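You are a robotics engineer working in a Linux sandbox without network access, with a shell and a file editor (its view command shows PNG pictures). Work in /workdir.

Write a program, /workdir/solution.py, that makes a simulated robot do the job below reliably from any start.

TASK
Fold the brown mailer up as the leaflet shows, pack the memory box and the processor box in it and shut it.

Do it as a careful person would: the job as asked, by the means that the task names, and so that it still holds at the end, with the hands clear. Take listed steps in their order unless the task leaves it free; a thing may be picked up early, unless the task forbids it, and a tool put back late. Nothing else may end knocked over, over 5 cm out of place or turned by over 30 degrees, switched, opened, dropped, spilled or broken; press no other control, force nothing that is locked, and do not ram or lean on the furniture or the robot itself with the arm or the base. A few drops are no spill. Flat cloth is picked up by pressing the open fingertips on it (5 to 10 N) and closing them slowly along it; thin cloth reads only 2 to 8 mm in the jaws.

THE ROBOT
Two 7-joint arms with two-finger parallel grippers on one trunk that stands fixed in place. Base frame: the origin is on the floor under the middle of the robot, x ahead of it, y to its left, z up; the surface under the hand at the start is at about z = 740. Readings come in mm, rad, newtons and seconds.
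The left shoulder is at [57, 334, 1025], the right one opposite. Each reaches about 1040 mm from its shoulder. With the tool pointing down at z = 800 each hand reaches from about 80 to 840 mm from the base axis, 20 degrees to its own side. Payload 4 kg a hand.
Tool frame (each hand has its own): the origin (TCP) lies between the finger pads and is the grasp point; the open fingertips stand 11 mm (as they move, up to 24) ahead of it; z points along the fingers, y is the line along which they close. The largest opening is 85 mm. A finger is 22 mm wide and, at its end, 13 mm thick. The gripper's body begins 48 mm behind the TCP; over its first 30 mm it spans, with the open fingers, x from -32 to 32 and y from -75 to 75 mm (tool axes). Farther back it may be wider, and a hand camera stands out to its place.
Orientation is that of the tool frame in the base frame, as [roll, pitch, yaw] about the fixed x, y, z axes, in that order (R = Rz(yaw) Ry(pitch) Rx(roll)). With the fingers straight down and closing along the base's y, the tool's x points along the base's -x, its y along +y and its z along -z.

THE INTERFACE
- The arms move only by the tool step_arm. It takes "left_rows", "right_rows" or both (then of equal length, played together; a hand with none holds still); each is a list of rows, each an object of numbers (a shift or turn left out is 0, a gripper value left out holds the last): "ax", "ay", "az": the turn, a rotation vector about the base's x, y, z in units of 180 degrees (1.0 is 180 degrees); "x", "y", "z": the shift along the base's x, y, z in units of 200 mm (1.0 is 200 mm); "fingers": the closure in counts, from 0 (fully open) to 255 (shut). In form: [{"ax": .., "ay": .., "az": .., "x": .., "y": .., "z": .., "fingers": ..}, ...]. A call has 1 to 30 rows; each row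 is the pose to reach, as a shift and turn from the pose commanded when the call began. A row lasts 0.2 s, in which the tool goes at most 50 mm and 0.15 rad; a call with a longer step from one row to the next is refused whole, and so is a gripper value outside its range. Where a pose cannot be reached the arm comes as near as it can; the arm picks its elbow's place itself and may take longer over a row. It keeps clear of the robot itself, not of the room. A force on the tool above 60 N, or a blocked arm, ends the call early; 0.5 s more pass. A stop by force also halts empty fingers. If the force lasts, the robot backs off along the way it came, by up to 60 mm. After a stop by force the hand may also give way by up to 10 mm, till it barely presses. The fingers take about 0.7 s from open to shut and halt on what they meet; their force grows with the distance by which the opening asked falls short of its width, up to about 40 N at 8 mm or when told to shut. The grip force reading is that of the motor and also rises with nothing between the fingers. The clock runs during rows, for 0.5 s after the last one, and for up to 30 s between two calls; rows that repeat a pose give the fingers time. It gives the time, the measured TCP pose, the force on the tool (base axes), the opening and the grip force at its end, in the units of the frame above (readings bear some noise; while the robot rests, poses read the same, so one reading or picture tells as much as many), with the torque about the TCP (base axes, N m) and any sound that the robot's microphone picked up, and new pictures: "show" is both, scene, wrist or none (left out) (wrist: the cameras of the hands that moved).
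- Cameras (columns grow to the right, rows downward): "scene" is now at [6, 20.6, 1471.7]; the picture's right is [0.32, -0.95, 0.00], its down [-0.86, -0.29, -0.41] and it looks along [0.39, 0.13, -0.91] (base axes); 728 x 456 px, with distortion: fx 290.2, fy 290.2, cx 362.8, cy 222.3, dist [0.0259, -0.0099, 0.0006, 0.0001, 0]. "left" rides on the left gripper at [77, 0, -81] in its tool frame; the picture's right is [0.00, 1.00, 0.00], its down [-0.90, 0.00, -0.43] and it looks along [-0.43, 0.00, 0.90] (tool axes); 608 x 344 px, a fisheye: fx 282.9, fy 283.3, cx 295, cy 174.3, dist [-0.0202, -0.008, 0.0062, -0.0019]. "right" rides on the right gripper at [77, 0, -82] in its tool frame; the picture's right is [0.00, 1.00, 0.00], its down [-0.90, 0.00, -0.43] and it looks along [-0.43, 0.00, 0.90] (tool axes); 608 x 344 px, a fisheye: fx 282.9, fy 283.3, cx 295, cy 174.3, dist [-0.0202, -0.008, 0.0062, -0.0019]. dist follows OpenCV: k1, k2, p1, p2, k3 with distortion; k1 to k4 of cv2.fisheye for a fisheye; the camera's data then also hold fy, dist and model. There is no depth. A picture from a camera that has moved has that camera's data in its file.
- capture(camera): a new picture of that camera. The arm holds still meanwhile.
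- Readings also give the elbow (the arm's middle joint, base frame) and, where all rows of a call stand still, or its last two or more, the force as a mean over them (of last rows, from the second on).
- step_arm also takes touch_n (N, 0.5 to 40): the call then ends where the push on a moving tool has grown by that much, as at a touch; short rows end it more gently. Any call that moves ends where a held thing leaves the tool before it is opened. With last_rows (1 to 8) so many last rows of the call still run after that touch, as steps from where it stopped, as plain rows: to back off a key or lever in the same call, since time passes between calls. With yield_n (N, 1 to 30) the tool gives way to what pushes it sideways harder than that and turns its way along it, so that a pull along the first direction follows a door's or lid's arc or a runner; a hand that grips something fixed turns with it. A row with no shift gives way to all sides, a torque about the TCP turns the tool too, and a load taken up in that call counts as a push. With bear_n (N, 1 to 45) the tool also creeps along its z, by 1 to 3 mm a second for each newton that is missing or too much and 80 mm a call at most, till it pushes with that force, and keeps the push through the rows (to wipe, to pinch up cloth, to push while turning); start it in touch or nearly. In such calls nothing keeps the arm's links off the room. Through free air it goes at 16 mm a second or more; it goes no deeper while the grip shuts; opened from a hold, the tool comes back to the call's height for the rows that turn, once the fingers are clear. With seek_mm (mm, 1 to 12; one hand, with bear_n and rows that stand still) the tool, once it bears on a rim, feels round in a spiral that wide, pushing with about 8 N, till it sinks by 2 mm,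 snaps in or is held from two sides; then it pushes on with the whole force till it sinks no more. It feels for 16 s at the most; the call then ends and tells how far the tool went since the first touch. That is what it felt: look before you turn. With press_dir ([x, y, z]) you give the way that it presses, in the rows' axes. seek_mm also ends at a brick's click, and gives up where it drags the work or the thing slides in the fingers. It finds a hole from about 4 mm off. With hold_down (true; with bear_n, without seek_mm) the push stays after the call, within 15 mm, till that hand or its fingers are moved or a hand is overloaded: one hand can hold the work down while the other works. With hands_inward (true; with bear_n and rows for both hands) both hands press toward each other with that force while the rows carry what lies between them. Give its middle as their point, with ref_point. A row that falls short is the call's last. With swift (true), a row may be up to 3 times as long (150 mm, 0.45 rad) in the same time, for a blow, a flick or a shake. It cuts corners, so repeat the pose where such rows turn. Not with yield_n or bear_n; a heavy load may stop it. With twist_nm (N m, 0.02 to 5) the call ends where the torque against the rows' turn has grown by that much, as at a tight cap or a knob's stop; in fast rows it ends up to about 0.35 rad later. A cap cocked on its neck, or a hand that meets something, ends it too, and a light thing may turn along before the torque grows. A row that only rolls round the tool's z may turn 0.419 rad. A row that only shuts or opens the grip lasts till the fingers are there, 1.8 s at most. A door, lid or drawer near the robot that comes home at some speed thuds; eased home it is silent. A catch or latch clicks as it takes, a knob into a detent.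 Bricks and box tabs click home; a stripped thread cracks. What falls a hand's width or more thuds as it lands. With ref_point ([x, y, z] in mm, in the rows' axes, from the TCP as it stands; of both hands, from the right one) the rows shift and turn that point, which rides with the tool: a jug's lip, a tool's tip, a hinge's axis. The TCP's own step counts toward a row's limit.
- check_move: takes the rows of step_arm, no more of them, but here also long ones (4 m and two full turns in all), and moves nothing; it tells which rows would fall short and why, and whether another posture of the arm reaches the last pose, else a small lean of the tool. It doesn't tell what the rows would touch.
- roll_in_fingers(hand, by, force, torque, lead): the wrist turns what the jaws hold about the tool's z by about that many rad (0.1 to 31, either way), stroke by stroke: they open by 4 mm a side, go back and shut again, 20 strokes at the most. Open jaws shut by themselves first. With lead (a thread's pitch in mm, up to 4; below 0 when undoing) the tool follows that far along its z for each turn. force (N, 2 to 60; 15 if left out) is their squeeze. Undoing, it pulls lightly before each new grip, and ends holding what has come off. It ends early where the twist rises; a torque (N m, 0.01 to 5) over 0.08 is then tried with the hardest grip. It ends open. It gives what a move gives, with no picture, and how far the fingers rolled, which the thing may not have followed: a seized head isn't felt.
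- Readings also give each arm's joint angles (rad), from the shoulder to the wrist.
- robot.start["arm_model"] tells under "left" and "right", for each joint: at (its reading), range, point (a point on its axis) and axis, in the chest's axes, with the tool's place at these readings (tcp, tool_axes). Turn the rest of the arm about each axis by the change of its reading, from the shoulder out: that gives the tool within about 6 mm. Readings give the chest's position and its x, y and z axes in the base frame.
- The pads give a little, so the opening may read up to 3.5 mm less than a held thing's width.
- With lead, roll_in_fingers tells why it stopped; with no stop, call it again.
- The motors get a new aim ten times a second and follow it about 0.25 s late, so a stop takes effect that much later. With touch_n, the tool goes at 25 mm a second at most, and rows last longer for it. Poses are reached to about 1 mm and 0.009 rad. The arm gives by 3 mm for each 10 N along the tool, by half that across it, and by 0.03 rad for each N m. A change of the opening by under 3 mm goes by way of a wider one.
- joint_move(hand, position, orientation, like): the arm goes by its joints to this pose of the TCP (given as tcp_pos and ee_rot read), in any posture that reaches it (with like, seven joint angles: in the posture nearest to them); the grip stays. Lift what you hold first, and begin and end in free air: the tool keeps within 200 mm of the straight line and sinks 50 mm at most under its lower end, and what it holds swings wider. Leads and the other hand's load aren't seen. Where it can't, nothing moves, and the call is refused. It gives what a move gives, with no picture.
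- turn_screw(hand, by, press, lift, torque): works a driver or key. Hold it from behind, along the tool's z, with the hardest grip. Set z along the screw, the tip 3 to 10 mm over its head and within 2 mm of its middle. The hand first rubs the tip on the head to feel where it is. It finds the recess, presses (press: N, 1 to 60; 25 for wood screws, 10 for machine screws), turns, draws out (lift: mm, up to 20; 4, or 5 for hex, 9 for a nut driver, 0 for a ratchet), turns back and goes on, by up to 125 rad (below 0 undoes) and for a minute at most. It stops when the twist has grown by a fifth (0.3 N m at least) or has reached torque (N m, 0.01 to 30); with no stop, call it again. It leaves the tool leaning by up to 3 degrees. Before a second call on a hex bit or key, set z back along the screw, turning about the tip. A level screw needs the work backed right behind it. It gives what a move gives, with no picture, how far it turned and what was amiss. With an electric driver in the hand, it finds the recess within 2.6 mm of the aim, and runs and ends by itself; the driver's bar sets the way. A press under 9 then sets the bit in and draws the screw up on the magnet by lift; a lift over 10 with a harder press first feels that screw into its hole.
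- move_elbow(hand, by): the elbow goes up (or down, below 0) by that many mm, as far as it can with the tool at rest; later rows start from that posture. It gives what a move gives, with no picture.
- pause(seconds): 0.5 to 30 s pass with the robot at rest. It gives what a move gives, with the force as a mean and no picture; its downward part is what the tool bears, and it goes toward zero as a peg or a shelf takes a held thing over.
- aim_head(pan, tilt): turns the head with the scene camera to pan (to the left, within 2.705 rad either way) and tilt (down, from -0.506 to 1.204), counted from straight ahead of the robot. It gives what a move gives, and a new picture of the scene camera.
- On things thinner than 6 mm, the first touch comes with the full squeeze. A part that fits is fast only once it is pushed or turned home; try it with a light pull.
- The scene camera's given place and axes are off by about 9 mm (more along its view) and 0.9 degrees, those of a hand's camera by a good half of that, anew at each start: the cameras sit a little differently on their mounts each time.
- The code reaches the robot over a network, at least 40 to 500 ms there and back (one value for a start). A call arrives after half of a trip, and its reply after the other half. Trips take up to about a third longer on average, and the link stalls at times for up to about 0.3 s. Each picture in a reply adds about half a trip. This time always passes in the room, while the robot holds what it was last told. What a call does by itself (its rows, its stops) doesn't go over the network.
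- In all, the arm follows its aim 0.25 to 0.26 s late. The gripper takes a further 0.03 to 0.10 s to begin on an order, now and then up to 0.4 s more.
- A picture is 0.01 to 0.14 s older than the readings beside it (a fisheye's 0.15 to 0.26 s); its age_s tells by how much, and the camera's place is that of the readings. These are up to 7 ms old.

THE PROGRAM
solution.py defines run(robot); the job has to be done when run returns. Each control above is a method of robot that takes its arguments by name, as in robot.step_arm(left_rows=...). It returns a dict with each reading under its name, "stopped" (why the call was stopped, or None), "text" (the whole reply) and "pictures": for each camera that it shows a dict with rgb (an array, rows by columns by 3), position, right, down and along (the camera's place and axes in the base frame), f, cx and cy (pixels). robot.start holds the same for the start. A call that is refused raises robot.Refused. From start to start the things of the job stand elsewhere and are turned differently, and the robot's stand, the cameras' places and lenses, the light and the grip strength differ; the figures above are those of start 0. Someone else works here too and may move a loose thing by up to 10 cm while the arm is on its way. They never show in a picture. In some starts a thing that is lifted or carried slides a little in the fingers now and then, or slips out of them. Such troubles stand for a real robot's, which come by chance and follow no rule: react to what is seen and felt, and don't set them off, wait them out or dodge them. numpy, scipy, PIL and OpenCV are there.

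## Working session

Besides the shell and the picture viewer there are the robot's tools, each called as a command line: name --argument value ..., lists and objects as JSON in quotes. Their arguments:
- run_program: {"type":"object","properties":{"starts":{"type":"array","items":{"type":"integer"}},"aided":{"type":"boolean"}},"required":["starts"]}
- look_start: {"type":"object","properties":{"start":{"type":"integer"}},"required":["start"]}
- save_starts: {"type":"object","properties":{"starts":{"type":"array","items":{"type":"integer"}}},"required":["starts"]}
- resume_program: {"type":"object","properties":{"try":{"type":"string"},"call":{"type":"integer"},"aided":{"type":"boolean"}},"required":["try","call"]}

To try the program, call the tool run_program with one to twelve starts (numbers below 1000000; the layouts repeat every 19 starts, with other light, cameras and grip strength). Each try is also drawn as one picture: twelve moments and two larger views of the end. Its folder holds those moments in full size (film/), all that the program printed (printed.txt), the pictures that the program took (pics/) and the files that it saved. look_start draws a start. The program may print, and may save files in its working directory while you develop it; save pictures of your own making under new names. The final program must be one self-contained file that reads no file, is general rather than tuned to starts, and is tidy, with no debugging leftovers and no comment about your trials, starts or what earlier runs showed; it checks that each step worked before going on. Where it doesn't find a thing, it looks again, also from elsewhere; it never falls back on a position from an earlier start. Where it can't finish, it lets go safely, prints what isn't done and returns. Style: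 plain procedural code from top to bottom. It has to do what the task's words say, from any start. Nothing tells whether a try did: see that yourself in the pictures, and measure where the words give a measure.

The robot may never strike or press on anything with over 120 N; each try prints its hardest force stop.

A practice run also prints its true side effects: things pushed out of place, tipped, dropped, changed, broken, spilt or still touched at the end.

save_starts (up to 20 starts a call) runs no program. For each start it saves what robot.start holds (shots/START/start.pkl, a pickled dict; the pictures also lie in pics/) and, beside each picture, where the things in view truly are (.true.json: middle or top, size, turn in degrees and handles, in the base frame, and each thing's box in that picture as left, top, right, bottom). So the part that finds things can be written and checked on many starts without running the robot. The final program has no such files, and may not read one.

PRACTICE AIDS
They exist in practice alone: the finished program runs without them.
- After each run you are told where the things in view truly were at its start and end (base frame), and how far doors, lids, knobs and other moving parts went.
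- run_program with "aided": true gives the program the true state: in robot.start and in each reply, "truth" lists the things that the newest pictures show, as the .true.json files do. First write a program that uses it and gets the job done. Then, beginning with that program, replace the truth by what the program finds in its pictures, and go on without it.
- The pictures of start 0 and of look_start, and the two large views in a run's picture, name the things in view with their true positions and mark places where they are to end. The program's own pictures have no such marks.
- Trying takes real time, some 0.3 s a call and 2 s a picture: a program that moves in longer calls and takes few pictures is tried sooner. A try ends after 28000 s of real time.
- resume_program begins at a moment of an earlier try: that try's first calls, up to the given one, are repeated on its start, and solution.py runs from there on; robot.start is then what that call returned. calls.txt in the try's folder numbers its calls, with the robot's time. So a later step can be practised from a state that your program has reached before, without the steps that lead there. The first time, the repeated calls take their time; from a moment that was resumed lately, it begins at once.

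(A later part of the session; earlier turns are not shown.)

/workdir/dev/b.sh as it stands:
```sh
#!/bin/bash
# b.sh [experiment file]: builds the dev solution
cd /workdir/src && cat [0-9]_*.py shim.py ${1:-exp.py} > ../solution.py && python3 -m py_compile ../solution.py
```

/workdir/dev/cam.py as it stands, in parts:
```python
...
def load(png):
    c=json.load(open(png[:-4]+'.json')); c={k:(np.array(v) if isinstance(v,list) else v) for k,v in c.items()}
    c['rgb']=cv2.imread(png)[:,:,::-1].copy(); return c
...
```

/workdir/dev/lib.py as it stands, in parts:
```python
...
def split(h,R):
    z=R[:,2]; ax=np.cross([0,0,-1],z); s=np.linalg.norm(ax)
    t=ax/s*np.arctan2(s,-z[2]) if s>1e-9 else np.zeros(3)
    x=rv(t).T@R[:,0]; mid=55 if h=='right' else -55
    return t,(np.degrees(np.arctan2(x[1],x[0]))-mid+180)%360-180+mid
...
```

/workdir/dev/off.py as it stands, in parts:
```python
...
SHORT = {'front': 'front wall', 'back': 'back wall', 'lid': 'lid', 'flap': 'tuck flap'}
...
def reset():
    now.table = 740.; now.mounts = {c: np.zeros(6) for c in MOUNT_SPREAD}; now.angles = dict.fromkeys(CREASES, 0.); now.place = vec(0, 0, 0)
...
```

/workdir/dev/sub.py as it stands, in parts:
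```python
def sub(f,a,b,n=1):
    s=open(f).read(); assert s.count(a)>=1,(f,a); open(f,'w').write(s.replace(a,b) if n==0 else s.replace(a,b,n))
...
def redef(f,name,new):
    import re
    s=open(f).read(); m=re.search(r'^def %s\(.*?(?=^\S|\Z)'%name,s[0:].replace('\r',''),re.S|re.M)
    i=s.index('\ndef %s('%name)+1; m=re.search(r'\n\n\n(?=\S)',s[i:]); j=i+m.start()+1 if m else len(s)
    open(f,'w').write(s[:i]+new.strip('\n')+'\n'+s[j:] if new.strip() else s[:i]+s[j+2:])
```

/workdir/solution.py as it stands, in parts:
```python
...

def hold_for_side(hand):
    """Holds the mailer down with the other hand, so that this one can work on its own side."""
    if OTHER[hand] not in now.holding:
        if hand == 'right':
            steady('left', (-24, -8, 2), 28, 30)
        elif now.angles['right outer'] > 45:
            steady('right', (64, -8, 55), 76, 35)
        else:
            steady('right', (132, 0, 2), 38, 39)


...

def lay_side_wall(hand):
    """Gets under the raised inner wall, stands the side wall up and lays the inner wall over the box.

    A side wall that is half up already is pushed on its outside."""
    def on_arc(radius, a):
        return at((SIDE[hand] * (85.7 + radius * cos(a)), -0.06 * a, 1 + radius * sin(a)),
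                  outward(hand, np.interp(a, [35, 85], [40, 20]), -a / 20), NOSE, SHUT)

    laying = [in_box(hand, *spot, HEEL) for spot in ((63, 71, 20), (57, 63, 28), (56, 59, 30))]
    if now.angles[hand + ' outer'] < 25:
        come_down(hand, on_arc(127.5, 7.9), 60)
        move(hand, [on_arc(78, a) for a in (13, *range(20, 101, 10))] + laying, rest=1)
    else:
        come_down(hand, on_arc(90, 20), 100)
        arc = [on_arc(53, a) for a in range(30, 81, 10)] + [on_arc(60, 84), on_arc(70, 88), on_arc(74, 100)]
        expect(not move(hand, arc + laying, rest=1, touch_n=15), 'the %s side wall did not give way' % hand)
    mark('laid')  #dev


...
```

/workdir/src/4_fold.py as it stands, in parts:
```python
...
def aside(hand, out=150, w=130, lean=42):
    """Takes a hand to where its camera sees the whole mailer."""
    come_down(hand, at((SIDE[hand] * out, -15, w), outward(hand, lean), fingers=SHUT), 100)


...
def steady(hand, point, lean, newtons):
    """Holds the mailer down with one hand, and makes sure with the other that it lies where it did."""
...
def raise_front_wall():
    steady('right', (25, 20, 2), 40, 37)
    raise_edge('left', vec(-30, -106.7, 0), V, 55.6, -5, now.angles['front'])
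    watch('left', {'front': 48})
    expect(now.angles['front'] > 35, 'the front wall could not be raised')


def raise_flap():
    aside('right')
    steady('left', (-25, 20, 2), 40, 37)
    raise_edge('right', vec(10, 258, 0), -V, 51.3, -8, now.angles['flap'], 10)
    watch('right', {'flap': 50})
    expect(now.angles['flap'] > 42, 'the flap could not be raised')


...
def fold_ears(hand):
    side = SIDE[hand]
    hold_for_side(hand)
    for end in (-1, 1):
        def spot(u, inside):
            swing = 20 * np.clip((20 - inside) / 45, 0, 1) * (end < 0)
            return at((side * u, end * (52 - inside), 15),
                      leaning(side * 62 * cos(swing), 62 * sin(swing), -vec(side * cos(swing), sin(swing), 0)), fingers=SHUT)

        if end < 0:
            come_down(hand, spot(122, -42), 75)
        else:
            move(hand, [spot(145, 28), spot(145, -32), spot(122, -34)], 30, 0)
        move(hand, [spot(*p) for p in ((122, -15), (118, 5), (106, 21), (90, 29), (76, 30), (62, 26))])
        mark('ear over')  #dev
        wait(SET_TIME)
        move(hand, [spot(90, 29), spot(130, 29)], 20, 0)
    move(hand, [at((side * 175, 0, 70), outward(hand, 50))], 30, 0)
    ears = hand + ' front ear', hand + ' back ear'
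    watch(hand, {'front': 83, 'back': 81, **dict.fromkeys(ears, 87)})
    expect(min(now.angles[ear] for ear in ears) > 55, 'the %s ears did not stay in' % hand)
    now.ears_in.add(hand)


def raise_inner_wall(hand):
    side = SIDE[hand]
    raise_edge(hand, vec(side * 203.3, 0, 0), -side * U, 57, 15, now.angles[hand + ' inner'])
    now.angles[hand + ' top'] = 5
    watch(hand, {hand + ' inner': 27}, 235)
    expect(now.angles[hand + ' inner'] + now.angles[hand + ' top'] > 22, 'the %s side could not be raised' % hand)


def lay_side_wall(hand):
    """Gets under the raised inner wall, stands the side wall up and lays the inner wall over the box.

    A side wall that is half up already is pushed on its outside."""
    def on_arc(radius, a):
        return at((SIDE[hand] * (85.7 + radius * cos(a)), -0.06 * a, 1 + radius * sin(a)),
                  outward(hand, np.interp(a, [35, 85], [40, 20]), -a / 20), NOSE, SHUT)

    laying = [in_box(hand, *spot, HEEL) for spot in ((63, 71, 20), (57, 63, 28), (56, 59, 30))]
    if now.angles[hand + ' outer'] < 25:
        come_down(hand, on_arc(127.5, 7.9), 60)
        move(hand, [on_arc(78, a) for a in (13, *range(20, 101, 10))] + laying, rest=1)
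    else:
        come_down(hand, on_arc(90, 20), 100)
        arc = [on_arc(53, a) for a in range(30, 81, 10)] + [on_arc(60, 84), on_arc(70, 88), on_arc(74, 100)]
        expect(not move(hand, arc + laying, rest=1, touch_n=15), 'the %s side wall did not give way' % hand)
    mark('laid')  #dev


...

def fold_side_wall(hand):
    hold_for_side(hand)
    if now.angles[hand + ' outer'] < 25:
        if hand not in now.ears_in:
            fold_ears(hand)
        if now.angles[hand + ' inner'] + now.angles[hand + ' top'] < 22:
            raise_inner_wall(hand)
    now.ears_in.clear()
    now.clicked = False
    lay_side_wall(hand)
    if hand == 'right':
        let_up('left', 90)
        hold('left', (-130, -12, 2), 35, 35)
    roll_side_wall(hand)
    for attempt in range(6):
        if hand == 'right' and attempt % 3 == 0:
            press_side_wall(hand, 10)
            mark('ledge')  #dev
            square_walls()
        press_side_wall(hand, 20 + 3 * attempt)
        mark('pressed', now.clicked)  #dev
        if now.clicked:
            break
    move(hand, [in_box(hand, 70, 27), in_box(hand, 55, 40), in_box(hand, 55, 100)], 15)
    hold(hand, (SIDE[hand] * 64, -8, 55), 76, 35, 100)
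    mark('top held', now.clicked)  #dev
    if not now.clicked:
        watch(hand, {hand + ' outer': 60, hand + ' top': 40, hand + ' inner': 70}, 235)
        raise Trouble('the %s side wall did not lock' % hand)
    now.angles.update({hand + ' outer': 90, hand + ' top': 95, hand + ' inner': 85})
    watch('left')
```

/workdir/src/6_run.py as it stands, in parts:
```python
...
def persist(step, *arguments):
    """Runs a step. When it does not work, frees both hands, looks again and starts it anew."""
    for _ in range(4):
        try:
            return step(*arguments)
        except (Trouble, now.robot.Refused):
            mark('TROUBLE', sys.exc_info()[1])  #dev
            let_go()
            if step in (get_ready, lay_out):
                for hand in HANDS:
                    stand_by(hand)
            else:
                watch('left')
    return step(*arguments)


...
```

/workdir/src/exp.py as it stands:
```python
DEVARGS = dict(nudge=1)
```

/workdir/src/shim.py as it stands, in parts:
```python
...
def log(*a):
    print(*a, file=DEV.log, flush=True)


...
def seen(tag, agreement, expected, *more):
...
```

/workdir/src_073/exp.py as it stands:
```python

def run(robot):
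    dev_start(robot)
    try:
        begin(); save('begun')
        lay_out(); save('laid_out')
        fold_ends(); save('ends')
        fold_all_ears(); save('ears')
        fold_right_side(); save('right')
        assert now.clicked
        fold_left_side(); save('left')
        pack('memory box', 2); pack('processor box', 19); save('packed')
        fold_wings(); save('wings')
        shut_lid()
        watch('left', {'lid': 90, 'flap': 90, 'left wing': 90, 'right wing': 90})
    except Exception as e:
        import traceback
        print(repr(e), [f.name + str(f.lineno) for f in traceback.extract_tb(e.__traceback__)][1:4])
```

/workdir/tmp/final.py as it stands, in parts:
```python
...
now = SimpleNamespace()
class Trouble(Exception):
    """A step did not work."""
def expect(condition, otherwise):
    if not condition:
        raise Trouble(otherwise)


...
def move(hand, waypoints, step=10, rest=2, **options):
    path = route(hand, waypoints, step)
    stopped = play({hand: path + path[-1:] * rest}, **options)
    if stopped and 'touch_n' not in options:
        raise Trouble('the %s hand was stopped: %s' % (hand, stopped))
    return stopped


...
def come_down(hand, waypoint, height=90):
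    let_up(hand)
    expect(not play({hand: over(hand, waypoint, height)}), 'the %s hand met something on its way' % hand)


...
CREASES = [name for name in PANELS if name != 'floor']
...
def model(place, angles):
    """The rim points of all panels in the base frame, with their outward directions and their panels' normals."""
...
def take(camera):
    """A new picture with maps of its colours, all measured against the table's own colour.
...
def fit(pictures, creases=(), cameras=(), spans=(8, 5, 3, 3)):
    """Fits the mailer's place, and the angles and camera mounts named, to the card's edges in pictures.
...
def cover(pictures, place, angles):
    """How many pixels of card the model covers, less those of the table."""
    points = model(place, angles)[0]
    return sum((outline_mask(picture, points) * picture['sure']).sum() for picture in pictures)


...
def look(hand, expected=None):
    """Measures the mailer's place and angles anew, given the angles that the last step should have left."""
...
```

```bash
cd /workdir; cat src/3_boxes.py; cat src/5_close.py
```

```text
# ---------------------------------------------------------------- the boxes

BOXES = {'memory box': ('orange', 98, 44), 'processor box': ('purple', 54, 54)}
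BOX_HEIGHT = 17


def box_in(picture, name, cells):
    """The place of a box's top on a grid, or None. A top shows its colour, a white label and often glare."""
    colour, long, wide = BOXES[name]
    pixels, cell = project(picture, cells), cells[1, 0, 0] - cells[0, 0, 0]

    def square(reach):
        return np.ones((2 * int(reach / cell) + 1,) * 2)

    folded = outline_mask(picture, model(now.place, now.angles)[0]) * (now.angles['back'] > 45)
    coloured = np.uint8(sample(picture[colour] - folded, pixels) > 0.5)
    light = sample(picture['light'], pixels)
    plain = sample(np.abs(picture['sure']) + picture['orange'] + picture['purple'], pixels)
    near, top = cv2.dilate(coloured, square(18)), coloured
    for _ in range(int(long / 12)):
        top = top | cv2.dilate(top, square(6)) & (light > 0.22) & (plain < 0.9)
    top = cv2.morphologyEx(top, cv2.MORPH_CLOSE, square(7))
    evidence = np.where(top, 1, np.where(near & (light > -0.55), 0.3 - 1.3 * plain, -1))
    outline = vec((-1, -1), (1, -1), (1, 1), (-1, 1)) * (long / 2, wide / 2)
    *place, score = best_match(evidence, cells, [outline], range(0, 90 if long == wide else 180, 2), 8)
    share = coloured[(np.abs(to_mailer(cells, place)[..., :2]) < (long / 2, wide / 2)).all(-1)].mean()
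    mark('box', name, vec(*place), '%.2f' % score, '%.2f' % share, true_box(name))  #dev
    return vec(*place) if score > 0.45 and share > 0.1 else None


def find_box(name):
    """Finds a box anywhere on the table."""
    cells = grid((170, -480), (800, 480), 3, now.table + BOX_HEIGHT)
    place = box_in(take('scene'), name, cells)
    if place is None:
        for hand in HANDS:
            if pose(hand)[0][2] > now.table + 100:
                stand_by(hand)
        place = box_in(take('scene'), name, cells)
    if place is None:
        for x, y in (420, 200), (540, 180), (420, 20):
            come_down('left', at((0, 0, 250), leaning(0, 0, U), TIP, 0, (x, y, -90)), 250)
            place = box_in(take('left'), name, cells)
            if place is not None:
                break
        stand_by('left')
    if place is None:
        raise Trouble('the %s was not found' % name)
    return place


def box_tool(name, place):
    """The heading for gripping a box that leaves the fingers most room."""
    _, long, wide = BOXES[name]
    headings = [wrap(place[2] + by + 70) - 70 for by in range(0, 360, 90 if long == wide else 180)]

    def room(heading):
        fingers = to_base([(0, wide / 2 + 18, 0), (0, -wide / 2 - 18, 0)], (*place[:2], heading))
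        return min([40] + [length(np.maximum(np.abs(to_mailer(finger, other)[:2]) - vec(*BOXES[key][1:]) / 2, 0))
                           for key, other in now.boxes.items() if key != name for finger in fingers])

    return max(headings, key=lambda heading: room(heading) - 0.1 * abs(heading + 70))


def at_box(place, w, fingers=None, back=0):
    return at((-back, 0, w), leaning(0, 0, U), TIP, fingers, place)


def grip_height(name):
    return 8 - TIP[2] + tip_reach(BOXES[name][2])


def holds_box(name):
    return abs(gap('left') + 1.5 - BOXES[name][2]) < 4.5


def pick_up(name):
    """Grips a box near its top with the left hand and lifts it. Returns where it lay, with the hand's heading."""
    wide = BOXES[name][2]
    place = now.boxes[name]
    for _ in range(6):
        view = np.r_[place[:2], box_tool(name, place)]
        come_down('left', at_box(view, 105, closure(wide + 22), 35), 105)
        place = box_in(take('left'), name, grid(view[:2] - 150, view[:2] + 150, 1.5, now.table + BOX_HEIGHT + 1))
        if place is None:
            place = find_box(name)
            continue
        if length(place[:2] - view[:2]) > 25:
            continue
        place[2] = view[2] + wrap(place[2] - view[2], 90)
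        come_down('left', at_box(place, 24, closure(wide + 22)), 60)
        if not move('left', [at_box(place, grip_height(name))], 5, touch_n=5):
            grip('left', SHUT)
            mark('gripped', gap('left'))  #dev
            if holds_box(name):
                play({'left': route('left', [at_box(place, 14), at_box(place, 45)], 12)})
                if holds_box(name):
                    return place
            grip('left', closure(wide + 22))
        move('left', [at_box(place, 60)], 20, 0)
    raise Trouble('the %s could not be picked up' % name)


def off_the_way(points, target):
    """How far points lie from all that the blank passes over as it slides to the target and turns there."""
    middle, rim = to_base(PIVOT, target), model(now.place, now.angles)[0]
    passed = np.concatenate([rim + (middle - to_base(PIVOT)) * t for t in np.linspace(0, 1, 12)])
    return np.minimum(np.linalg.norm(points - middle, axis=-1) - SWEEP, KDTree(passed).query(points)[0])


def in_the_way(name, target):
    _, long, wide = BOXES[name]
    corners = to_base([(u * long / 2, v * wide / 2, 0) for u in (-1, 0, 1) for v in (-1, 0, 1)], now.boxes[name])
    return off_the_way(corners, target).min() < 15


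def free_spot(picture, name, target):
    """A clear place on the table that the blank will not pass over."""
    cells = grid((now.back - 410, -100), (now.back + 30, 520), 4, now.table)
    pixels = project(picture, cells)
    free = cv2.medianBlur(np.uint8((sample(picture['sure'], pixels) < -0.3) & (sample(picture['light'], pixels) > -0.7)), 3)
    free[np.linalg.norm(cells[..., :2] - now.boxes[name][:2], axis=-1) < length(BOXES[name][1:]) / 2 + 12] = 1
    free[[0, -1]] = free[:, [0, -1]] = 0
    room = np.minimum(4 * cv2.distanceTransform(free, cv2.DIST_L2, 5), off_the_way(cells, target))
    merit = np.minimum(room, 80) - 0.03 * np.linalg.norm(cells[..., :2] - now.boxes[name][:2], axis=-1)
    best = np.unravel_index(np.argmax(merit), merit.shape)
    mark('spot', cells[best], room[best])  #dev
    if room[best] < 50:
        raise Trouble('there is no room to set the %s aside' % name)
    return cells[best][:2]


def clear_the_way(target):
    """Sets aside the boxes that lie on the blank or where it has to go."""
    for _ in range(6):
        now.boxes = {name: find_box(name) for name in BOXES}
        picture = find_blank()
        names = [name for name in BOXES if in_the_way(name, target)]
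        if not names:
            return
        name = max(names, key=lambda key: now.boxes[key][0])
        spot = free_spot(picture, name, target)
        place = np.r_[spot, pick_up(name)[2]]
        low = grip_height(name)
        play({'left': over('left', at_box(place, low + 6), 45)})
        if holds_box(name):
            move('left', [at_box(place, low - 4)], 3, 0, touch_n=3)
        grip('left', closure(BOXES[name][2] + 16))
        move('left', [at_box(place, 30), at_box(place, 150)], 30, 0)
        stand_by('left')
    raise Trouble('the boxes could not be set aside')


def inside(name):
    """Where along the mailer the memory box's white label or the processor box's colour shows in it, or None."""
    come_down('left', at((-75, -18, 110), outward('left', 10), fingers=0), 100)
    look('left')
    picture = take('left')
    sign = picture['purple'] if name == 'processor box' else np.float32(picture['warmth'] < 0.6)
    cells = grid((-76, -44), (76, 44), 2, 2 + BOX_HEIGHT)
    points = cells[sample(sign, project(picture, to_base(cells))) > 0.5]
    mark('inside', name, 4 * len(points), np.percentile(points[:, 0], [2, 98]) if len(points) else '', true_box(name))  #dev
    return np.percentile(points[:, 0], [2, 98]).mean() if len(points) > 100 else None


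def upright(u, v, w, fingers=None):
    return at((u, v, w), leaning(0, 0, U), fingers=fingers)


def put_in(name, floor):
    """Fetches a box and lowers it into the mailer as far as the fingers have room."""
    move('left', [upright(-250, -20, 105)], 45, 0)
    now.boxes[name] = find_box(name)
    pick_up(name)
    come_down('left', upright(-190, -20, 70), 45)
    if holds_box(name):
        move('left', [upright(-180, -20, 95), upright(-120, -20, 95), upright(-10, -20, 85)], 35)
    if holds_box(name):
        low = floor + grip_height(name)
        move('left', [upright(-10, -17, 58), upright(-10, -2, low + 22), upright(-10, 0, low + 14)], 7)
        for above in (10, 6, 3, 0, -3):
            if force('left')[2] < 4:
                move('left', [upright(-10, 0, low + above)], rest=1)
        mark('lowered', fingertip('left'))  #dev
        grip('left', closure(BOXES[name][2] + 6))
        move('left', [upright(-10, 0, low + 22), upright(-10, -14, 65), upright(-10, -22, 100)], 10, 0)


def draw_to_middle(u, top):
    """Slides a box in the mailer by a fingertip on its top, out of the way of the wings."""
    come_down('left', upright(u, -4, top + 10, SHUT), 100)
    if move('left', [upright(u, -4, top - 4)], 3, 0, touch_n=4):
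        move('left', [shifted('left', vec(-2 - u, 0, -1))], 3)
    mark('drawn', fingertip('left'))  #dev
    move('left', [shifted('left', 10 * UP), upright(-10, -20, 100)], 10, 0)


def pack(name, floor):
    """Lays a box in the middle of the mailer, on what is at a height there."""
    hold_for_side('left')
    for _ in range(7):
        u = inside(name)
        if u is None:
            put_in(name, floor)
        elif abs(u) > 64 - BOXES[name][1] / 2:
            draw_to_middle(u, floor + BOX_HEIGHT)
        elif DEVARGS.pop('nudge', 0):  #dev
            draw_to_middle(u, floor + BOX_HEIGHT)  #dev
        else:
            return
    raise Trouble('the %s did not get into the middle of the mailer' % name)


# ---------------------------------------------------------------- the lid

LID_HINGE, LID_UP, LID_IN = vec(0, 56, 56.8), vec(0, cos(85), sin(85)), vec(0, -sin(85), cos(85))


def on_lid(u, up, inward=0):
    return LID_HINGE + u * U + up * LID_UP + inward * LID_IN


def from_side(hand, up=LID_UP, lean=75):
    """Tool axes that reach in from the hand's own side, with the jaws astride a panel that rises along up."""
    return axes(-SIDE[hand] * sin(lean) * U - cos(lean) * up, up)


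def crimp_wing(hand):
    """Sweeps a wing over with the front finger and squeezes it against the lid."""
    def spot(out, inward):
        return at(on_lid(SIDE[hand] * (77.5 + out), 60, inward - 18), from_side(hand), vec(0, 0, 21.5), closure(36))

    move(hand, [spot(80, -22), spot(42, -22)], 30, 0)
    sweep = [spot(*p) for p in ((41.5, -11), (39, 1), (32, 14), (21, 23), (7, 27), (-7, 25), (-18, 21), (-28, 19))]
    expect(not move(hand, sweep, 9, touch_n=12), 'the %s wing did not give way' % hand)
    play({hand: [shifted(hand, vec(0, 0, 0), closure(width)) for width in (28, 20, 14, 12, 12, 12)]})
    mark('crimped')  #dev
    grip(hand, closure(36), 3)
    move(hand, [spot(0, 21), spot(60, 19)], 15, 0)


def bend_flap():
    tool = axes(-LID_UP, -U)
    move('right', [at(on_lid(130, 165, -30), from_side('right'), fingers=SHUT), at(on_lid(10, 172, -52), tool),
                   at(on_lid(10, 130, -46), tool)], 40, 0)
    move('right', [at(on_lid(10, 99.6 + up, inward), tool) for up, inward in ((30, -5), (24, 10), (12, 22), (2, 26), (-5, 25))])
    mark('flap over')  #dev
    move('right', [at(on_lid(10, 120, 20), tool), at(on_lid(10, 160, 10), tool), at(on_lid(150, 160, 30), outward('right', 42))], 25, 0)


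def at_flap_edge(u, above=0, fingers=None):
    along, normal = LID_UP * cos(55) + LID_IN * sin(55), LID_IN * cos(55) - LID_UP * sin(55)
    return at(on_lid(u, 99.6) + 33 * along - above * normal, from_side('right', along, 88), fingers=fingers)


def fold_right_wing_and_flap():
    """The left hand steadies the lid meanwhile."""
    watch('left')
    tool = from_side('left')
    move('left', [at(on_lid(-167, 50), tool, fingers=closure(40)), at(on_lid(-132, 45), tool), at(on_lid(-63.5, 30), tool)], 25)
    grip('left', SHUT)
    expect(gap('left') > 1, 'the lid could not be gripped')
    now.angles.update(back=86, lid=-1)
    watch('right')
    if now.angles['right wing'] < 75:
        move('right', [at((170, 80, 200), from_side('right'))], 40, 0)
        crimp_wing('right')
    if now.angles['flap'] < 35:
        bend_flap()
    watch('right', {'right wing': 90, 'flap': 50})
    expect(now.angles['right wing'] > 70 and now.angles['flap'] > 30, 'the right wing and the flap did not stay folded')


def fold_left_wing():
    """The right hand steadies the flap meanwhile."""
    move('right', [at_flap_edge(150, 0, closure(40)), at_flap_edge(110), at_flap_edge(52)], 30)
    grip('right', SHUT)
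    mark('flap pinched', gap('right'))  #dev
    expect(gap('right') > 1, 'the flap could not be gripped')
    if gap('left') > 1 and gap('left') < 10:
        grip('left', closure(36))
        move('left', [at(on_lid(-147, 50), from_side('left'))], 25, 0)
    watch('left')
    move('left', [at(on_lid(-160, 60, -20), from_side('left'))], 40, 0)
    crimp_wing('left')
    grip('right', closure(40))
    move('right', [at_flap_edge(120)], 25, 0)
    watch('left', {'left wing': 90, 'flap': 50, 'lid': 3})
    expect(now.angles['left wing'] > 70, 'the left wing did not stay folded')


def slope(angle):
    """The direction toward the front at an angle above the level."""
    return vec(0, -cos(angle), sin(angle))


def astride(point, toward, width, lean=55):
    """The left jaws, coming from the side, with one fingertip at a point and the other at a distance from it."""
    tool = axes(sin(lean) * U - cos(lean) * vec(0, toward[2], -toward[1]), U)
    return at(point + toward * width / 2, tool, vec(-11, 0, tip_reach(width)), closure(width))


def at_lid_corner(lid, flap, u=-25, off=0):
    """One fingertip on the lid and one on the flap, so that the jaws set the angle between them."""
    corner = vec(u, 53, 57) + 99.6 * slope(lid)
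    on_top = corner - 37 * slope(lid) + slope(lid + 90)
    across = corner + 28 * slope(lid - flap) + slope(lid - flap + 90) - on_top
    toward = across / length(across)
    return astride(on_top + off * slope(lid + 70), toward, length(across), np.interp(lid, [55, 92], [55, 72]))


def shut_lid():
    """Brings the lid down with the flap bent in far enough to pass the front wall, and presses it home."""
    come_down('right', at((150, -36, 100), outward('right', 80), HEEL, SHUT), 100)
    hold('right', (80, -36, 57), 80, 25, 70)
    look('left')
    rise = 180 - now.angles['back'] - now.angles['lid']
    way = [(lid, flap) for lid, flap in ((102, 40), (92, 42), (84, 46), (75, 52), (68, 62), (61, 75), (54, 88), (47, 98),
                                         (40, 104), (33, 105), (27, 105), (21, 104)) if lid < max(rise + 22, 22)]
    move('left', [at_lid_corner(*way[0], -150, 12), at_lid_corner(*way[0], off=12)], 25, 0)
    move('left', [at_lid_corner(*pair) for pair in way])
    mark('lid down')  #dev
    let_up('right', 25)
    move('right', [shifted('right', vec(80, 0, 10)), shifted('right', vec(230, 0, 90))], 45, 0)
    move('left', [astride(vec(-15, 53, 57) + reach * slope(lid) + slope(lid + 90), slope(toward), width)
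                  for lid, reach, toward, width in ((20, 62.6, -18, 48), (18, 62.6, -5, 56), (16, 64, 10, 60), (10, 68, 12, 50),
                                                    (4, 74, 12, 40))], 7)
    move('left', [shifted('left', -20 * UP)], 2, 0, touch_n=8)
    mark('lid pressed')  #dev
    went_home = fingertip('left')[2] < 73
    wait(5)
    move('left', [shifted('left', 60 * UP)], 8, 0)
    aside('left', 160, 110, 65)
    now.angles['flap'] = 90
    look('left', {'front': 88, 'back': 90, 'lid': 90})
    expect(went_home and now.angles['back'] + now.angles['lid'] > 168, 'the lid did not stay shut')
```

```bash
cd /workdir; cat dev/off.py; cat src/shim.py; cat dev/sub.py; cat tmp/ti.py | head -30
```

```text
"""offline harness: loads src modules and replays saved pictures"""
import glob, pickle, sys, json, os, time
import numpy as np
np.set_printoptions(precision=1, suppress=True, linewidth=200)
exec(''.join(open(f).read() for f in sorted(glob.glob('/workdir/src/[0-9]_*.py'))))
SHORT = {'front': 'front wall', 'back': 'back wall', 'lid': 'lid', 'flap': 'tuck flap'}
for h in HANDS:
    for k, v in {'front ear': 'front ear', 'back ear': 'back ear', 'outer': 'outer wall', 'top': 'wall top', 'inner': 'inner wall', 'wing': 'lid wing'}.items(): SHORT[h + ' ' + k] = h + ' ' + v
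def mark(*a): VERBOSE and print(*a)
def seen(*a): VERBOSE and print(*a[:2])
def true_box(n): return ''
VERBOSE=False
def reset():
    now.table = 740.; now.mounts = {c: np.zeros(6) for c in MOUNT_SPREAD}; now.angles = dict.fromkeys(CREASES, 0.); now.place = vec(0, 0, 0)
class Fake:
    def capture(self, camera): return self.r if isinstance(self.r, dict) else self.r.pop(0)
    def aim_head(self, **k): pass
now.robot = Fake()
def shot(run, n):
    d = pickle.load(open('/workdir/runs/%s/shot_%03d.pkl' % (run.replace('_', '_start'), n), 'rb'))
    now.robot.r = d; p = take(list(d['pictures'])[0]); p['truth'] = {t['name']: t for t in d['truth'] or []}; p['saved'] = d; return p
def startshot(s, c='scene'):
    d = pickle.load(open('/workdir/shots/%d/start.pkl' % s, 'rb')); now.robot.r = d; p = take(c); T = {}
    for f in glob.glob(f'/workdir/shots/{s}/pics/*.true.json'):
        d = json.load(open(f)); T.update({t['name']: t for t in (d if isinstance(d, list) else d.get('things', d))})
    p['truth'] = T; return p
def tplace(p): m = p['truth']['brown mailer']; return vec(*m['centre'][:2], m['yaw'])
def tangles(p): return {k: p['truth']['brown mailer ' + v]['now'] for k, v in SHORT.items() if 'brown mailer ' + v in p['truth']}
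def draw(p, k=1, sure=False):
    im = p['rgb'].copy() if not sure else np.uint8(np.dstack([p['sure'] * 100 + 120 + 35 * p['orange'], p['sure'] * 100 + 120 - 100 * p['purple'], p['sure'] * 100 + 120 - 120 * p['orange']]))
    im = cv2.resize(im, None, fx=k, fy=k, interpolation=cv2.INTER_CUBIC)
    for q in project(p, model(now.place, now.angles)[0]): cv2.circle(im, tuple(np.int32((q + .5) * k - .5 + .5)), 0, (0, 255, 255))
    for q in edges_in(p, 3)[2]: cv2.circle(im, tuple(np.int32((q + .5) * k - .5 + .5)), 0, (255, 0, 0))
    return im
def show(ims, cols=2):
    h = max(i.shape[0] for i in ims); w = max(i.shape[1] for i in ims); M = np.zeros((h * ((len(ims) + cols - 1) // cols), w * min(cols, len(ims)), 3), np.uint8)
    for k, i in enumerate(ims): M[k // cols * h:k // cols * h + i.shape[0], k % cols * w:k % cols * w + i.shape[1]] = i
    cv2.imwrite('/workdir/tmp/a.png', M[:, :, ::-1])


# ================================================================ dev shim
import pickle, glob, os, time, sys
np.set_printoptions(precision=1, suppress=True, linewidth=200)
DEV = SimpleNamespace(n=0, T={}, log=None, aided=False, robot=None, shots=0)
SHORT = {'front wall': 'F', 'back wall': 'B', 'lid': 'Lid', 'tuck flap': 'Tk'}
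for _s in ('left', 'right'):
    for _k, _v in {'front ear': 'fe', 'back ear': 'be', 'outer wall': 'ow', 'wall top': 'wt', 'inner wall': 'iw', 'lid wing': 'wg'}.items():
        SHORT[_s + ' ' + _k] = _s[0].upper() + _v


def log(*a):
    print(*a, file=DEV.log, flush=True)


def truth_line(r):
    T = {t['name']: t for t in r.get('truth') or []}
    DEV.T.update(T); DEV.fresh = {**getattr(DEV, 'last', {}), **T}; DEV.last = T
    m = T.get('brown mailer')
    s = '(%.0f,%.0f,%.0f|%.0f,%d)' % (*m['centre'], m['yaw'], m['tilt']) if m else ''
    return s + ' ' + ' '.join('%s=%.0f' % (v, T['brown mailer ' + k]['now']) for k, v in SHORT.items()
                              if 'brown mailer ' + k in T and abs(T['brown mailer ' + k]['now']) > 2.5)


class Proxy:
    def __init__(self, robot):
        self.r = robot; self.start = robot.start; self.Refused = robot.Refused

    def __getattr__(self, name):
        def call(**kw):
            r = getattr(self.r, name)(**kw); DEV.n += 1
            keep = ' | '.join(l for l in r['text'].split('\n') if not l.startswith(('time:', 'left_', 'right_', 'chest', 'head pan', 'left joints', 'right joints', 'stops so far')))
            keep = keep.replace("the force on the tool changed by as much as was asked; the commanded pose now lies on the row's line, as far along as the tool got", 'TOUCH')
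            s = '[%d] %s %s' % (DEV.n, r.get('time', ''), name)
            if 'left_tcp_pos' in r:
                for h in HANDS:
                    if h + '_rows' in kw or kw.get('hand') == h or name == 'pause':
                        R = Rotation.from_euler('xyz', r[h + '_ee_rot']).as_matrix()
                        s += ' %s tip%s F%s g%.0f' % (h[0].upper(), to_mailer(vec(*r[h + '_tcp_pos']) + R @ TIP), vec(*r[h + '_contact_force']) @ yawed(now.place[2]), r[h + '_finger_gap'])
                with open('joints.txt', 'a') as f:
                    print(DEV.n, *[x for h in HANDS for x in list(r[h + '_tcp_pos']) + list(r[h + '_ee_rot']) + list(r[h + '_joint angles']) + list(r[h + '_elbow'])], file=f)
            if r.get('pictures'):
                s += ' TRUE ' + truth_line(r)
                DEV.shots += 1
                pickle.dump(dict(pictures=r['pictures'], truth=r.get('truth'), reply={k: v for k, v in now.reply.items() if k not in ('pictures', 'truth')}, place=now.place, n=DEV.n, angles=dict(getattr(now, 'angles', {})), mounts=getattr(now, 'mounts', None), table=now.table), open('shot_%03d.pkl' % DEV.n, 'wb'))
            log(s, keep)
            return r
        return call


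def mark(tag, *more):
    s = ''
    if DEV.aided and (tag in DEV.cams or DEV.cams.get('*')) and tag not in ('box', 'spot', 'spots', 'blank', 'target', 'table', 'inside', 'gripped'):
        for cam in (DEV.cams or {}).get(tag, (DEV.cams or {}).get('*', ['scene'])):
            s += ' ' + truth_line(now.robot.capture(camera=cam))
    f = ' '.join('%s%s' % (h[0].upper(), force(h)) for h in HANDS if length(force(h)) > 2.5)
    if tag == 'blank' and DEV.aided: s = '%s true%s' % (now.place, truth_line(dict(truth=list(DEV.last.values()))))
    log('## [%d]' % DEV.n, tag, *more, f, s)


def save(stage):
    pickle.dump({k: v for k, v in vars(now).items() if k not in ('robot', 'reply')}, open('state_%s.pkl' % stage, 'wb'))
    log('## STAGE', stage, 'call', DEV.n, 'time', now.reply.get('time'))


def dev_start(robot, resume=None, n=0, cams=None, **more):
    DEV.log = open('log.txt', 'w'); DEV.aided = 'truth' in robot.start; DEV.cams = {'*': ['scene']} if cams is None else cams; DEV.n = n
    truth_line(robot.start)
    now.robot = Proxy(robot); now.reply = robot.start; now.clicked = False; now.holding = set()
    now.place = vec(0, 0, 0); now.table = 740.0
    if resume:
        vars(now).update(pickle.load(open('/workdir/runs/%s_start%s/state_%s.pkl' % (resume[0], os.getcwd().split('start')[-1].split('_')[0], resume[1]), 'rb')))
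        if 'left_tcp_pos' not in now.reply:
            wait(0.5)
    else:
        now.aim = {}
        for h in HANDS:
            trust_readings(h)



KEYS = {'front': 'F', 'back': 'B', 'lid': 'Lid', 'flap': 'Tk'}
for _s in HANDS:
    for _k, _v in {'front ear': 'fe', 'back ear': 'be', 'outer': 'ow', 'top': 'wt', 'inner': 'iw', 'wing': 'wg'}.items():
        KEYS[_s + ' ' + _k] = _s[0].upper() + _v
INV = {v: 'brown mailer ' + k for k, v in SHORT.items()}


def seen(tag, agreement, expected, *more):
    s = ''
    if DEV.aided:
        m = DEV.T['brown mailer']; e = now.place - (*m['centre'][:2], m['yaw']); e[2] = wrap(e[2]); s = 'err(%.0f,%.0f,%.0f)' % tuple(e)
    for k, v in KEYS.items():
        t = DEV.fresh.get(INV[v], {}).get('now', now.angles[k]) if DEV.aided else now.angles[k]
        if k in expected or abs(t - now.angles[k]) > 7:
            s += ' %s=%.0f/%.0f' % (v, now.angles[k], t)
    log('## [%d] SEEN' % DEV.n, tag, '%.2f' % agreement, '(%.0f,%.0f,%.0f)' % tuple(now.place), s, *more)


def true_box(name):
    t = DEV.T.get(name)
    return 'true(%.0f,%.0f,%.0f|%.0f,%d)' % (*t['centre'], t['yaw'] % 180, t['tilt']) if t else ''


def dev_jobs(robot, jobs):
    dev_start(robot, **DEVARGS)
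    return jobs[int(DEVARGS['resume'][1]) + 1:] if 'resume' in DEVARGS else jobs
def sub(f,a,b,n=1):
    s=open(f).read(); assert s.count(a)>=1,(f,a); open(f,'w').write(s.replace(a,b) if n==0 else s.replace(a,b,n))
M,S,B,F,C=['/workdir/src/'+x for x in ('1_motion.py','2_see.py','3_boxes.py','4_fold.py','5_close.py')]
SH='/workdir/src/shim.py'
def redef(f,name,new):
    import re
    s=open(f).read(); m=re.search(r'^def %s\(.*?(?=^\S|\Z)'%name,s[0:].replace('\r',''),re.S|re.M)
    i=s.index('\ndef %s('%name)+1; m=re.search(r'\n\n\n(?=\S)',s[i:]); j=i+m.start()+1 if m else len(s)
    open(f,'w').write(s[:i]+new.strip('\n')+'\n'+s[j:] if new.strip() else s[:i]+s[j+2:])
import sys,re; sys.path.insert(0,'/workdir/dev')
exec(open('/workdir/dev/off.py').read())
reset()
for d in sorted(glob.glob('/workdir/runs/07[457]_*')):
    run=os.path.basename(d).replace('_start','_'); o=run
    for n,name,area in re.findall(r'## \[(\d+)\] inside (\w+ box) (\S+)',open(d+'/log.txt').read()):
        if float(area)<100: continue
        s=pickle.load(open(d+'/shot_%03d.pkl'%int(n),'rb')); now.mounts=s['mounts']; now.place=s['place']; now.angles=s['angles']; now.table=s['table']
        p=shot(run,int(n)); t=p['truth'].get(name)
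        h=2+17*(1+(name[0]=='p'))
        cells=grid((-76,-46),(76,46),2,h)
        sign=p['purple'] if name[0]=='p' else np.float32(p['warmth']<0.6)
        pts=cells[sample(sign,project(p,to_base(cells)))>0.5]
        lo,hi=np.percentile(pts,[2,98],axis=0)
        o+=' | %s %d true%s mid%s ext%s'%(name[:3],4*len(pts),to_mailer(t['centre'])[:2].round(),((lo+hi)/2)[:2].round(),(hi-lo)[:2].round())
    print(re.sub(r'\.(?=[ \]])| +(?= )','',o))
```

```bash
cd /workdir; cat > tmp/th.py <<'E'
import sys,re; sys.path.insert(0,'/workdir/dev')
exec(open('/workdir/dev/off.py').read())
reset()
cases=[]
for d in sorted(glob.glob('/workdir/runs/07[3-8]_*')):
    run=os.path.basename(d).replace('_start','_')
    txt=open(d+'/log.txt').read()
    for n,hand in re.findall(r'## \[(\d+)\] SEEN (left|right)',txt):
        n=int(n); line=re.search(r'^\[%d\] .*'%n,txt,re.M)[0]
        H=hand[0].upper()
        g=lambda k:(lambda m:float(m[1]) if m else 0)(re.search(H+k+r'=(-?\d+)',line))
        if (10<g('ow')<80) or (g('ow')<80 and g('wt')>20): cases.append((run,n,hand))
print(cases)
cases=cases[:14]+[('078_32',274,'left'),('078_32',259,'left'),('078_32',218,'right')]
for run,n,hand in cases:
    d='/workdir/runs/'+run.replace('_','_start')
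    s=pickle.load(open(d+'/shot_%03d.pkl'%(n-1),'rb')); s2=pickle.load(open(d+'/shot_%03d.pkl'%n,'rb'))
    if hand not in s['pictures']: continue
    out=''
    for exp in [(45,30,50),(20,20,40)]:
        now.mounts=s['mounts']; now.place=s['place'].copy(); now.angles=dict(s['angles']); now.table=s['table']
        T={t['name']:t for t in s2['truth']+s['truth']}
        now.robot.r=[s,s2]*3
        names=[hand+' '+k for k in ('outer','top','inner')]
        A=[]; seen=lambda *a:A.append('%.2f'%a[1])
        try: look(hand,dict(zip(names,exp)))
        except Trouble: pass
        out+=' | %s %s'%(A,[round(now.angles[k]) for k in names])
    print(run,n,[round(T['brown mailer '+SHORT[k]]['now']) if 'brown mailer '+SHORT[k] in T else None for k in names],out)
E
python3 tmp/th.py
```

```text
[('073_10', 297, 'left'), ('073_10', 319, 'left'), ('074_10', 287, 'left'), ('074_10', 309, 'left'), ('074_6', 325, 'left'), ('074_6', 345, 'left'), ('075_14', 271, 'left'), ('075_14', 371, 'right'), ('078_30', 305, 'left'), ('078_30', 332, 'left'), ('078_30', 358, 'left'), ('078_32', 288, 'left'), ('078_32', 293, 'left'), ('078_32', 307, 'left'), ('078_32', 309, 'left'), ('078_32', 311, 'left'), ('078_32', 318, 'left'), ('078_32', 320, 'left'), ('078_32', 325, 'left'), ('078_32', 339, 'left'), ('078_32', 341, 'left'), ('078_32', 343, 'left'), ('078_32', 350, 'left'), ('078_32', 352, 'left'), ('078_32', 357, 'left'), ('078_32', 371, 'left'), ('078_32', 373, 'left'), ('078_32', 375, 'left'), ('078_32', 382, 'left'), ('078_32', 387, 'left'), ('078_32', 401, 'left'), ('078_32', 403, 'left'), ('078_32', 405, 'left')]
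073_10 297 [None, 96, 84]  | ['0.95'] [88, 29, 50] | ['0.95'] [88, 19, 40]
073_10 319 [None, 95, 84]  | ['0.96'] [88, 29, 50] | ['0.96'] [88, 19, 40]
074_10 287 [None, 96, 84]  | ['0.93'] [88, 29, 50] | ['0.94'] [88, 19, 40]
074_10 309 [None, 95, 84]  | ['0.95'] [88, 29, 50] | ['0.95'] [89, 19, 40]
074_6 325 [None, 96, 84]  | ['0.94'] [88, 29, 50] | ['0.94'] [88, 19, 40]
074_6 345 [None, 95, 84]  | ['0.93'] [88, 29, 50] | ['0.93'] [88, 19, 40]
075_14 271 [None, 96, 84]  | ['0.92'] [91, 16, 50] | ['0.92'] [90, 25, 39]
075_14 371 [None, 95, None]  | ['0.83'] [84, 28, 48] | ['0.84'] [85, 20, 40]
078_30 305 [90, 95, 84]  | ['0.83'] [90, 17, 50] | ['0.84'] [89, 26, 39]
078_30 332 [None, 95, 84]  | ['0.81'] [91, 4, 50] | ['0.83'] [89, 26, 40]
078_30 358 [None, 95, 84]  | ['0.86'] [91, 10, 50] | ['0.86'] [89, 25, 39]
078_32 288 [39, 50, 49]  | ['0.94'] [38, 38, 53] | ['0.92'] [37, 46, 44]
078_32 293 [None, 50, 49]  | ['0.95'] [37, 45, 50] | ['0.93'] [36, 53, 40]
078_32 307 [None, 50, 49]  | ['0.95'] [50, 35, 49] | ['0.95'] [50, 43, 40]
078_32 274 [None, None, 26]  | ['0.90'] [-6, -2, 47] | ['0.92'] [-6, 4, 33]
078_32 259 [None, None, 1]  | ['0.96'] [-2, -25, 44] | ['0.96'] [1, -18, 31]
078_32 218 [0, None, None]  | ['0.76'] [-9, 7, 51] | ['0.81'] [-10, 9, 34]
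```

```bash
cd /workdir; cp -r src src_078; cat > tmp/e.py <<'E'
exec(open('/workdir/dev/sub.py').read())
R='/workdir/src/6_run.py'
redef(S,'look','''
def fit_guess(pictures, place, angles, guess):
    """Seeks the guessed angles far and wide and then fits the model. Returns its agreement, place and angles."""
    now.place, now.angles = place, {**angles, **guess}
    for name in 2 * list(guess):
        now.angles[name] = max((angle for angle in guess[name] + np.arange(-150, 70, 5.0) if angle >= -30), key=lambda angle:
                               cover(pictures, place, {**now.angles, name: angle}) - 6 * abs(angle - guess[name]))
    agreement = fit(pictures, [name for name in CREASES if abs(now.angles[name]) > 3 or name in guess])
    return agreement, now.place, now.angles


def look(hand, *guesses):
    """Measures the mailer's place and angles anew, given guesses at the angles that the last step has changed."""
    guesses = guesses or ({},)
    for _ in range(3):
        pictures, place, angles = [take(hand), take('scene')], now.place, now.angles
        agreement, now.place, now.angles = max((fit_guess(pictures, place, angles, guess) for guess in guesses),
                                               key=lambda result: result[0])
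        seen(hand, agreement, guesses[-1])  #dev
        if agreement > 0.6:
            return
        now.angles = {**angles, **guesses[0]}
        for reach, turned in (110, 30), (36, 15), (12, 6):
            now.place = max((now.place + (x * reach, y * reach, yaw * turned)
                             for x in np.linspace(-1, 1, 7) for y in np.linspace(-1, 1, 7) for yaw in np.linspace(-1, 1, 5)),
                            key=lambda place: cover(pictures, place, now.angles))
    raise Trouble('the mailer does not look as it should')
''')
redef(F,'watch','''
def watch(hand, *guesses, out=150):
    aside(hand, out)
    look(hand, *guesses)
''')
sub(F,"watch(hand, {hand + ' inner': 27}, 235)","watch(hand, {hand + ' inner': 27}, out=235)")
sub(F,"""        move(hand, [spot(*p) for p in ((122, -15), (118, 5), (106, 21), (90, 29), (76, 30), (62, 26))])
""","""        sweep = [spot(*p) for p in ((122, -15), (118, 5), (106, 21), (90, 29), (76, 30), (62, 26))]
        expect(not move(hand, sweep, touch_n=12), 'a %s ear did not give way' % hand)
""")
sub(F,"""        move(hand, [on_arc(78, a) for a in (13, *range(20, 101, 10))] + laying, rest=1)
    else:
        come_down(hand, on_arc(90, 20), 100)
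        arc = [on_arc(53, a) for a in range(30, 81, 10)] + [on_arc(60, 84), on_arc(70, 88), on_arc(74, 100)]
        expect(not move(hand, arc + laying, rest=1, touch_n=15), 'the %s side wall did not give way' % hand)
""","""        arc = [on_arc(108, 9.6), on_arc(90, 18)] + [on_arc(78, a) for a in (24, *range(30, 101, 10))]
    else:
        come_down(hand, on_arc(90, 20), 100)
        arc = [on_arc(53, a) for a in range(30, 81, 10)] + [on_arc(60, 84), on_arc(70, 88), on_arc(74, 100)]
    expect(not move(hand, arc + laying, rest=1, touch_n=13), 'the %s side wall did not give way' % hand)
""")
sub(F,"""    now.ears_in.clear()
    now.clicked = False
""","""    now.ears_in.clear()
    now.clicked = False
    now.second_look = hand, {}, side_at(hand, 40, 30, 50), side_at(hand, 70, 40, 75)
""")
sub(F,"""    if not now.clicked:
        watch(hand, {hand + ' outer': 60, hand + ' top': 40, hand + ' inner': 70}, 235)
        raise Trouble('the %s side wall did not lock' % hand)
    now.angles.update({hand + ' outer': 90, hand + ' top': 95, hand + ' inner': 85})
""","""    expect(now.clicked, 'the %s side wall did not lock' % hand)
    now.angles.update(side_at(hand, 90, 95, 85))
""")
sub(F,"""def fold_side_wall(hand):""","""def side_at(hand, outer, top, inner):
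    return {hand + ' outer': outer, hand + ' top': top, hand + ' inner': inner}


def fold_side_wall(hand):""")
sub(F,"""    steady('right', (25, 20, 2), 40, 37)
""","""    steady('right', (25, 20, 2), 40, 37)
    now.second_look = 'left', {'front': 25}
""")
sub(F,"""    steady('left', (-25, 20, 2), 40, 37)
""","""    steady('left', (-25, 20, 2), 40, 37)
    now.second_look = 'right', {'flap': 25}
""")
sub(R,"""    for _ in range(4):
        try:
""","""    for _ in range(4):
        now.second_look = ('left',)
        try:
""")
sub(R,"watch('left')","watch(*now.second_look)")
E
python3 tmp/e.py; sed -i 's/DEVARGS = .*/DEVARGS = {}/' src/exp.py; grep -n "watch(\|look(" src/[0-9]*.py
```

```text
src/2_see.py:240:def look(hand, *guesses):
src/3_boxes.py:159:    look('left')
src/4_fold.py:109:def watch(hand, *guesses, out=150):
src/4_fold.py:111:    look(hand, *guesses)
src/4_fold.py:119:        watch(OTHER[hand])
src/4_fold.py:163:    watch('left', {'front': 48})
src/4_fold.py:172:    watch('right', {'flap': 50})
src/4_fold.py:195:    watch('right', {'back': 83, 'lid': 6, 'flap': -17, 'left back ear': -6, 'right back ear': -6})
src/4_fold.py:204:        watch('right')
src/4_fold.py:215:    watch('left', {'front': 89, 'left front ear': -11, 'right front ear': -11})
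src/4_fold.py:250:    watch(hand, {'front': 83, 'back': 81, **dict.fromkeys(ears, 87)})
src/4_fold.py:259:    watch(hand, {hand + ' inner': 27}, out=235)
src/4_fold.py:349:    watch('left')
src/5_close.py:47:    watch('left')
src/5_close.py:53:    watch('right')
src/5_close.py:59:    watch('right', {'right wing': 90, 'flap': 50})
src/5_close.py:72:    watch('left')
src/5_close.py:77:    watch('left', {'left wing': 90, 'flap': 50, 'lid': 3})
src/5_close.py:105:    look('left')
src/5_close.py:124:    look('left', {'front': 88, 'back': 90, 'lid': 90})
src/6_run.py:18:                watch(*now.second_look)
```

```bash
cd /workdir; cat > tmp/e.py <<'E'
exec(open('/workdir/dev/sub.py').read())
sub(F,"{'front': 25}","{'front': 35}")
sub(F,"{'flap': 25}","{'flap': 35}")
sub(F,"""    if now.angles[hand + ' outer'] < 25:
        come_down(hand, on_arc(127.5, 7.9), 60)
        arc = [on_arc(108, 9.6), on_arc(90, 18)] + [on_arc(78, a) for a in (24, *range(30, 101, 10))]
    else:
        come_down(hand, on_arc(90, 20), 100)
        arc = [on_arc(53, a) for a in range(30, 81, 10)] + [on_arc(60, 84), on_arc(70, 88), on_arc(74, 100)]
    expect(not move(hand, arc + laying, rest=1, touch_n=13), 'the %s side wall did not give way' % hand)
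""","""    if lies_open(hand):
        arc = [(78, a) for a in (24, *range(30, 101, 10))]
    else:
        arc = [(53, a) for a in range(30, 81, 10)] + [(60, 84), (70, 88), (74, 100)]
    come_down(hand, on_arc(127.5, 7.9), 60 if lies_open(hand) else 100)
    blocked = move(hand, [on_arc(*spot) for spot in [(108, 9.6), (90, 18)] + arc] + laying, rest=1, touch_n=13)
    expect(not blocked, 'the %s side wall did not give way' % hand)
""")
sub(F,"""    hold_for_side(hand)
    if now.angles[hand + ' outer'] < 25:
""","""    hold_for_side(hand)
    if lies_open(hand):
""")
sub(F,"""def lay_side_wall(hand):""","""def lies_open(hand):
    return now.angles[hand + ' outer'] < 25 and now.angles[hand + ' top'] + now.angles[hand + ' inner'] < 70


def lay_side_wall(hand):""")
E
python3 tmp/e.py; bash dev/b.sh; python3 -c "import ast;ast.parse(open('solution.py').read())"; cat > tmp/th2.py <<'E'
exec(open('/workdir/tmp/th.py').read().split('cases=[]')[0])
for run,n,hand in [('078_32',288,'left'),('078_32',293,'left'),('078_32',274,'left'),('078_32',218,'right'),('078_32',259,'left')]:
    d='/workdir/runs/'+run.replace('_','_start')
    s=pickle.load(open(d+'/shot_%03d.pkl'%(n-1),'rb')); s2=pickle.load(open(d+'/shot_%03d.pkl'%n,'rb'))
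    now.mounts=s['mounts']; now.place=s['place'].copy(); now.angles=dict(s['angles']); now.table=s['table']
    T={t['name']:t for t in s2['truth']+s['truth']}
    now.robot.r=[s,s2]*3
    names=[hand+' '+k for k in ('outer','top','inner')]
    if n in(274,218): now.angles[hand+' inner']=24
    A=[]; seen=lambda *a:A.append('%.2f'%a[1]); t=time.time()
    look(hand,{},side_at(hand,40,30,50),side_at(hand,70,40,75))
    print(run,n,[round(T['brown mailer '+SHORT[k]]['now']) if 'brown mailer '+SHORT[k] in T else None for k in names],A,[round(now.angles[k]) for k in names],time.time()-t)
E
python3 tmp/th2.py
```

```text
078_32 288 [39, 50, 49] ['0.97'] [38, 35, 69] 3.4017794132232666
078_32 293 [None, 50, 49] ['0.96'] [39, 24, 73] 3.283989191055298
078_32 274 [None, None, 26] ['0.96'] [-1, -37, 66] 3.2040910720825195
078_32 218 [0, None, None] ['0.85'] [0, 5, 23] 3.222944498062134
078_32 259 [None, None, 1] ['0.97'] [3, -33, 41] 3.2376768589019775
```

```bash
cd /workdir; cat > tmp/e.py <<'E'
exec(open('/workdir/dev/sub.py').read())
sub(S,"""        agreement, now.place, now.angles = max((fit_guess(pictures, place, angles, guess) for guess in guesses),
                                               key=lambda result: result[0])
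""","""        fits = [fit_guess(pictures, place, angles, guess) for guess in guesses]
        good = max(result[0] for result in fits) - 0.05
        agreement, now.place, now.angles = next(result for result in fits if result[0] > good)
""")
E
python3 tmp/e.py; python3 tmp/th2.py; bash dev/b.sh
```

```text
078_32 288 [39, 50, 49] ['0.94'] [38, 38, 53] 3.9242022037506104
078_32 293 [None, 50, 49] ['0.95'] [37, 45, 50] 3.2945756912231445
078_32 274 [None, None, 26] ['0.96'] [0, 4, 23] 3.3067007064819336
078_32 218 [0, None, None] ['0.85'] [0, 5, 23] 2.896117687225342
078_32 259 [None, None, 1] ['0.96'] [0, 0, 0] 3.351844310760498
```

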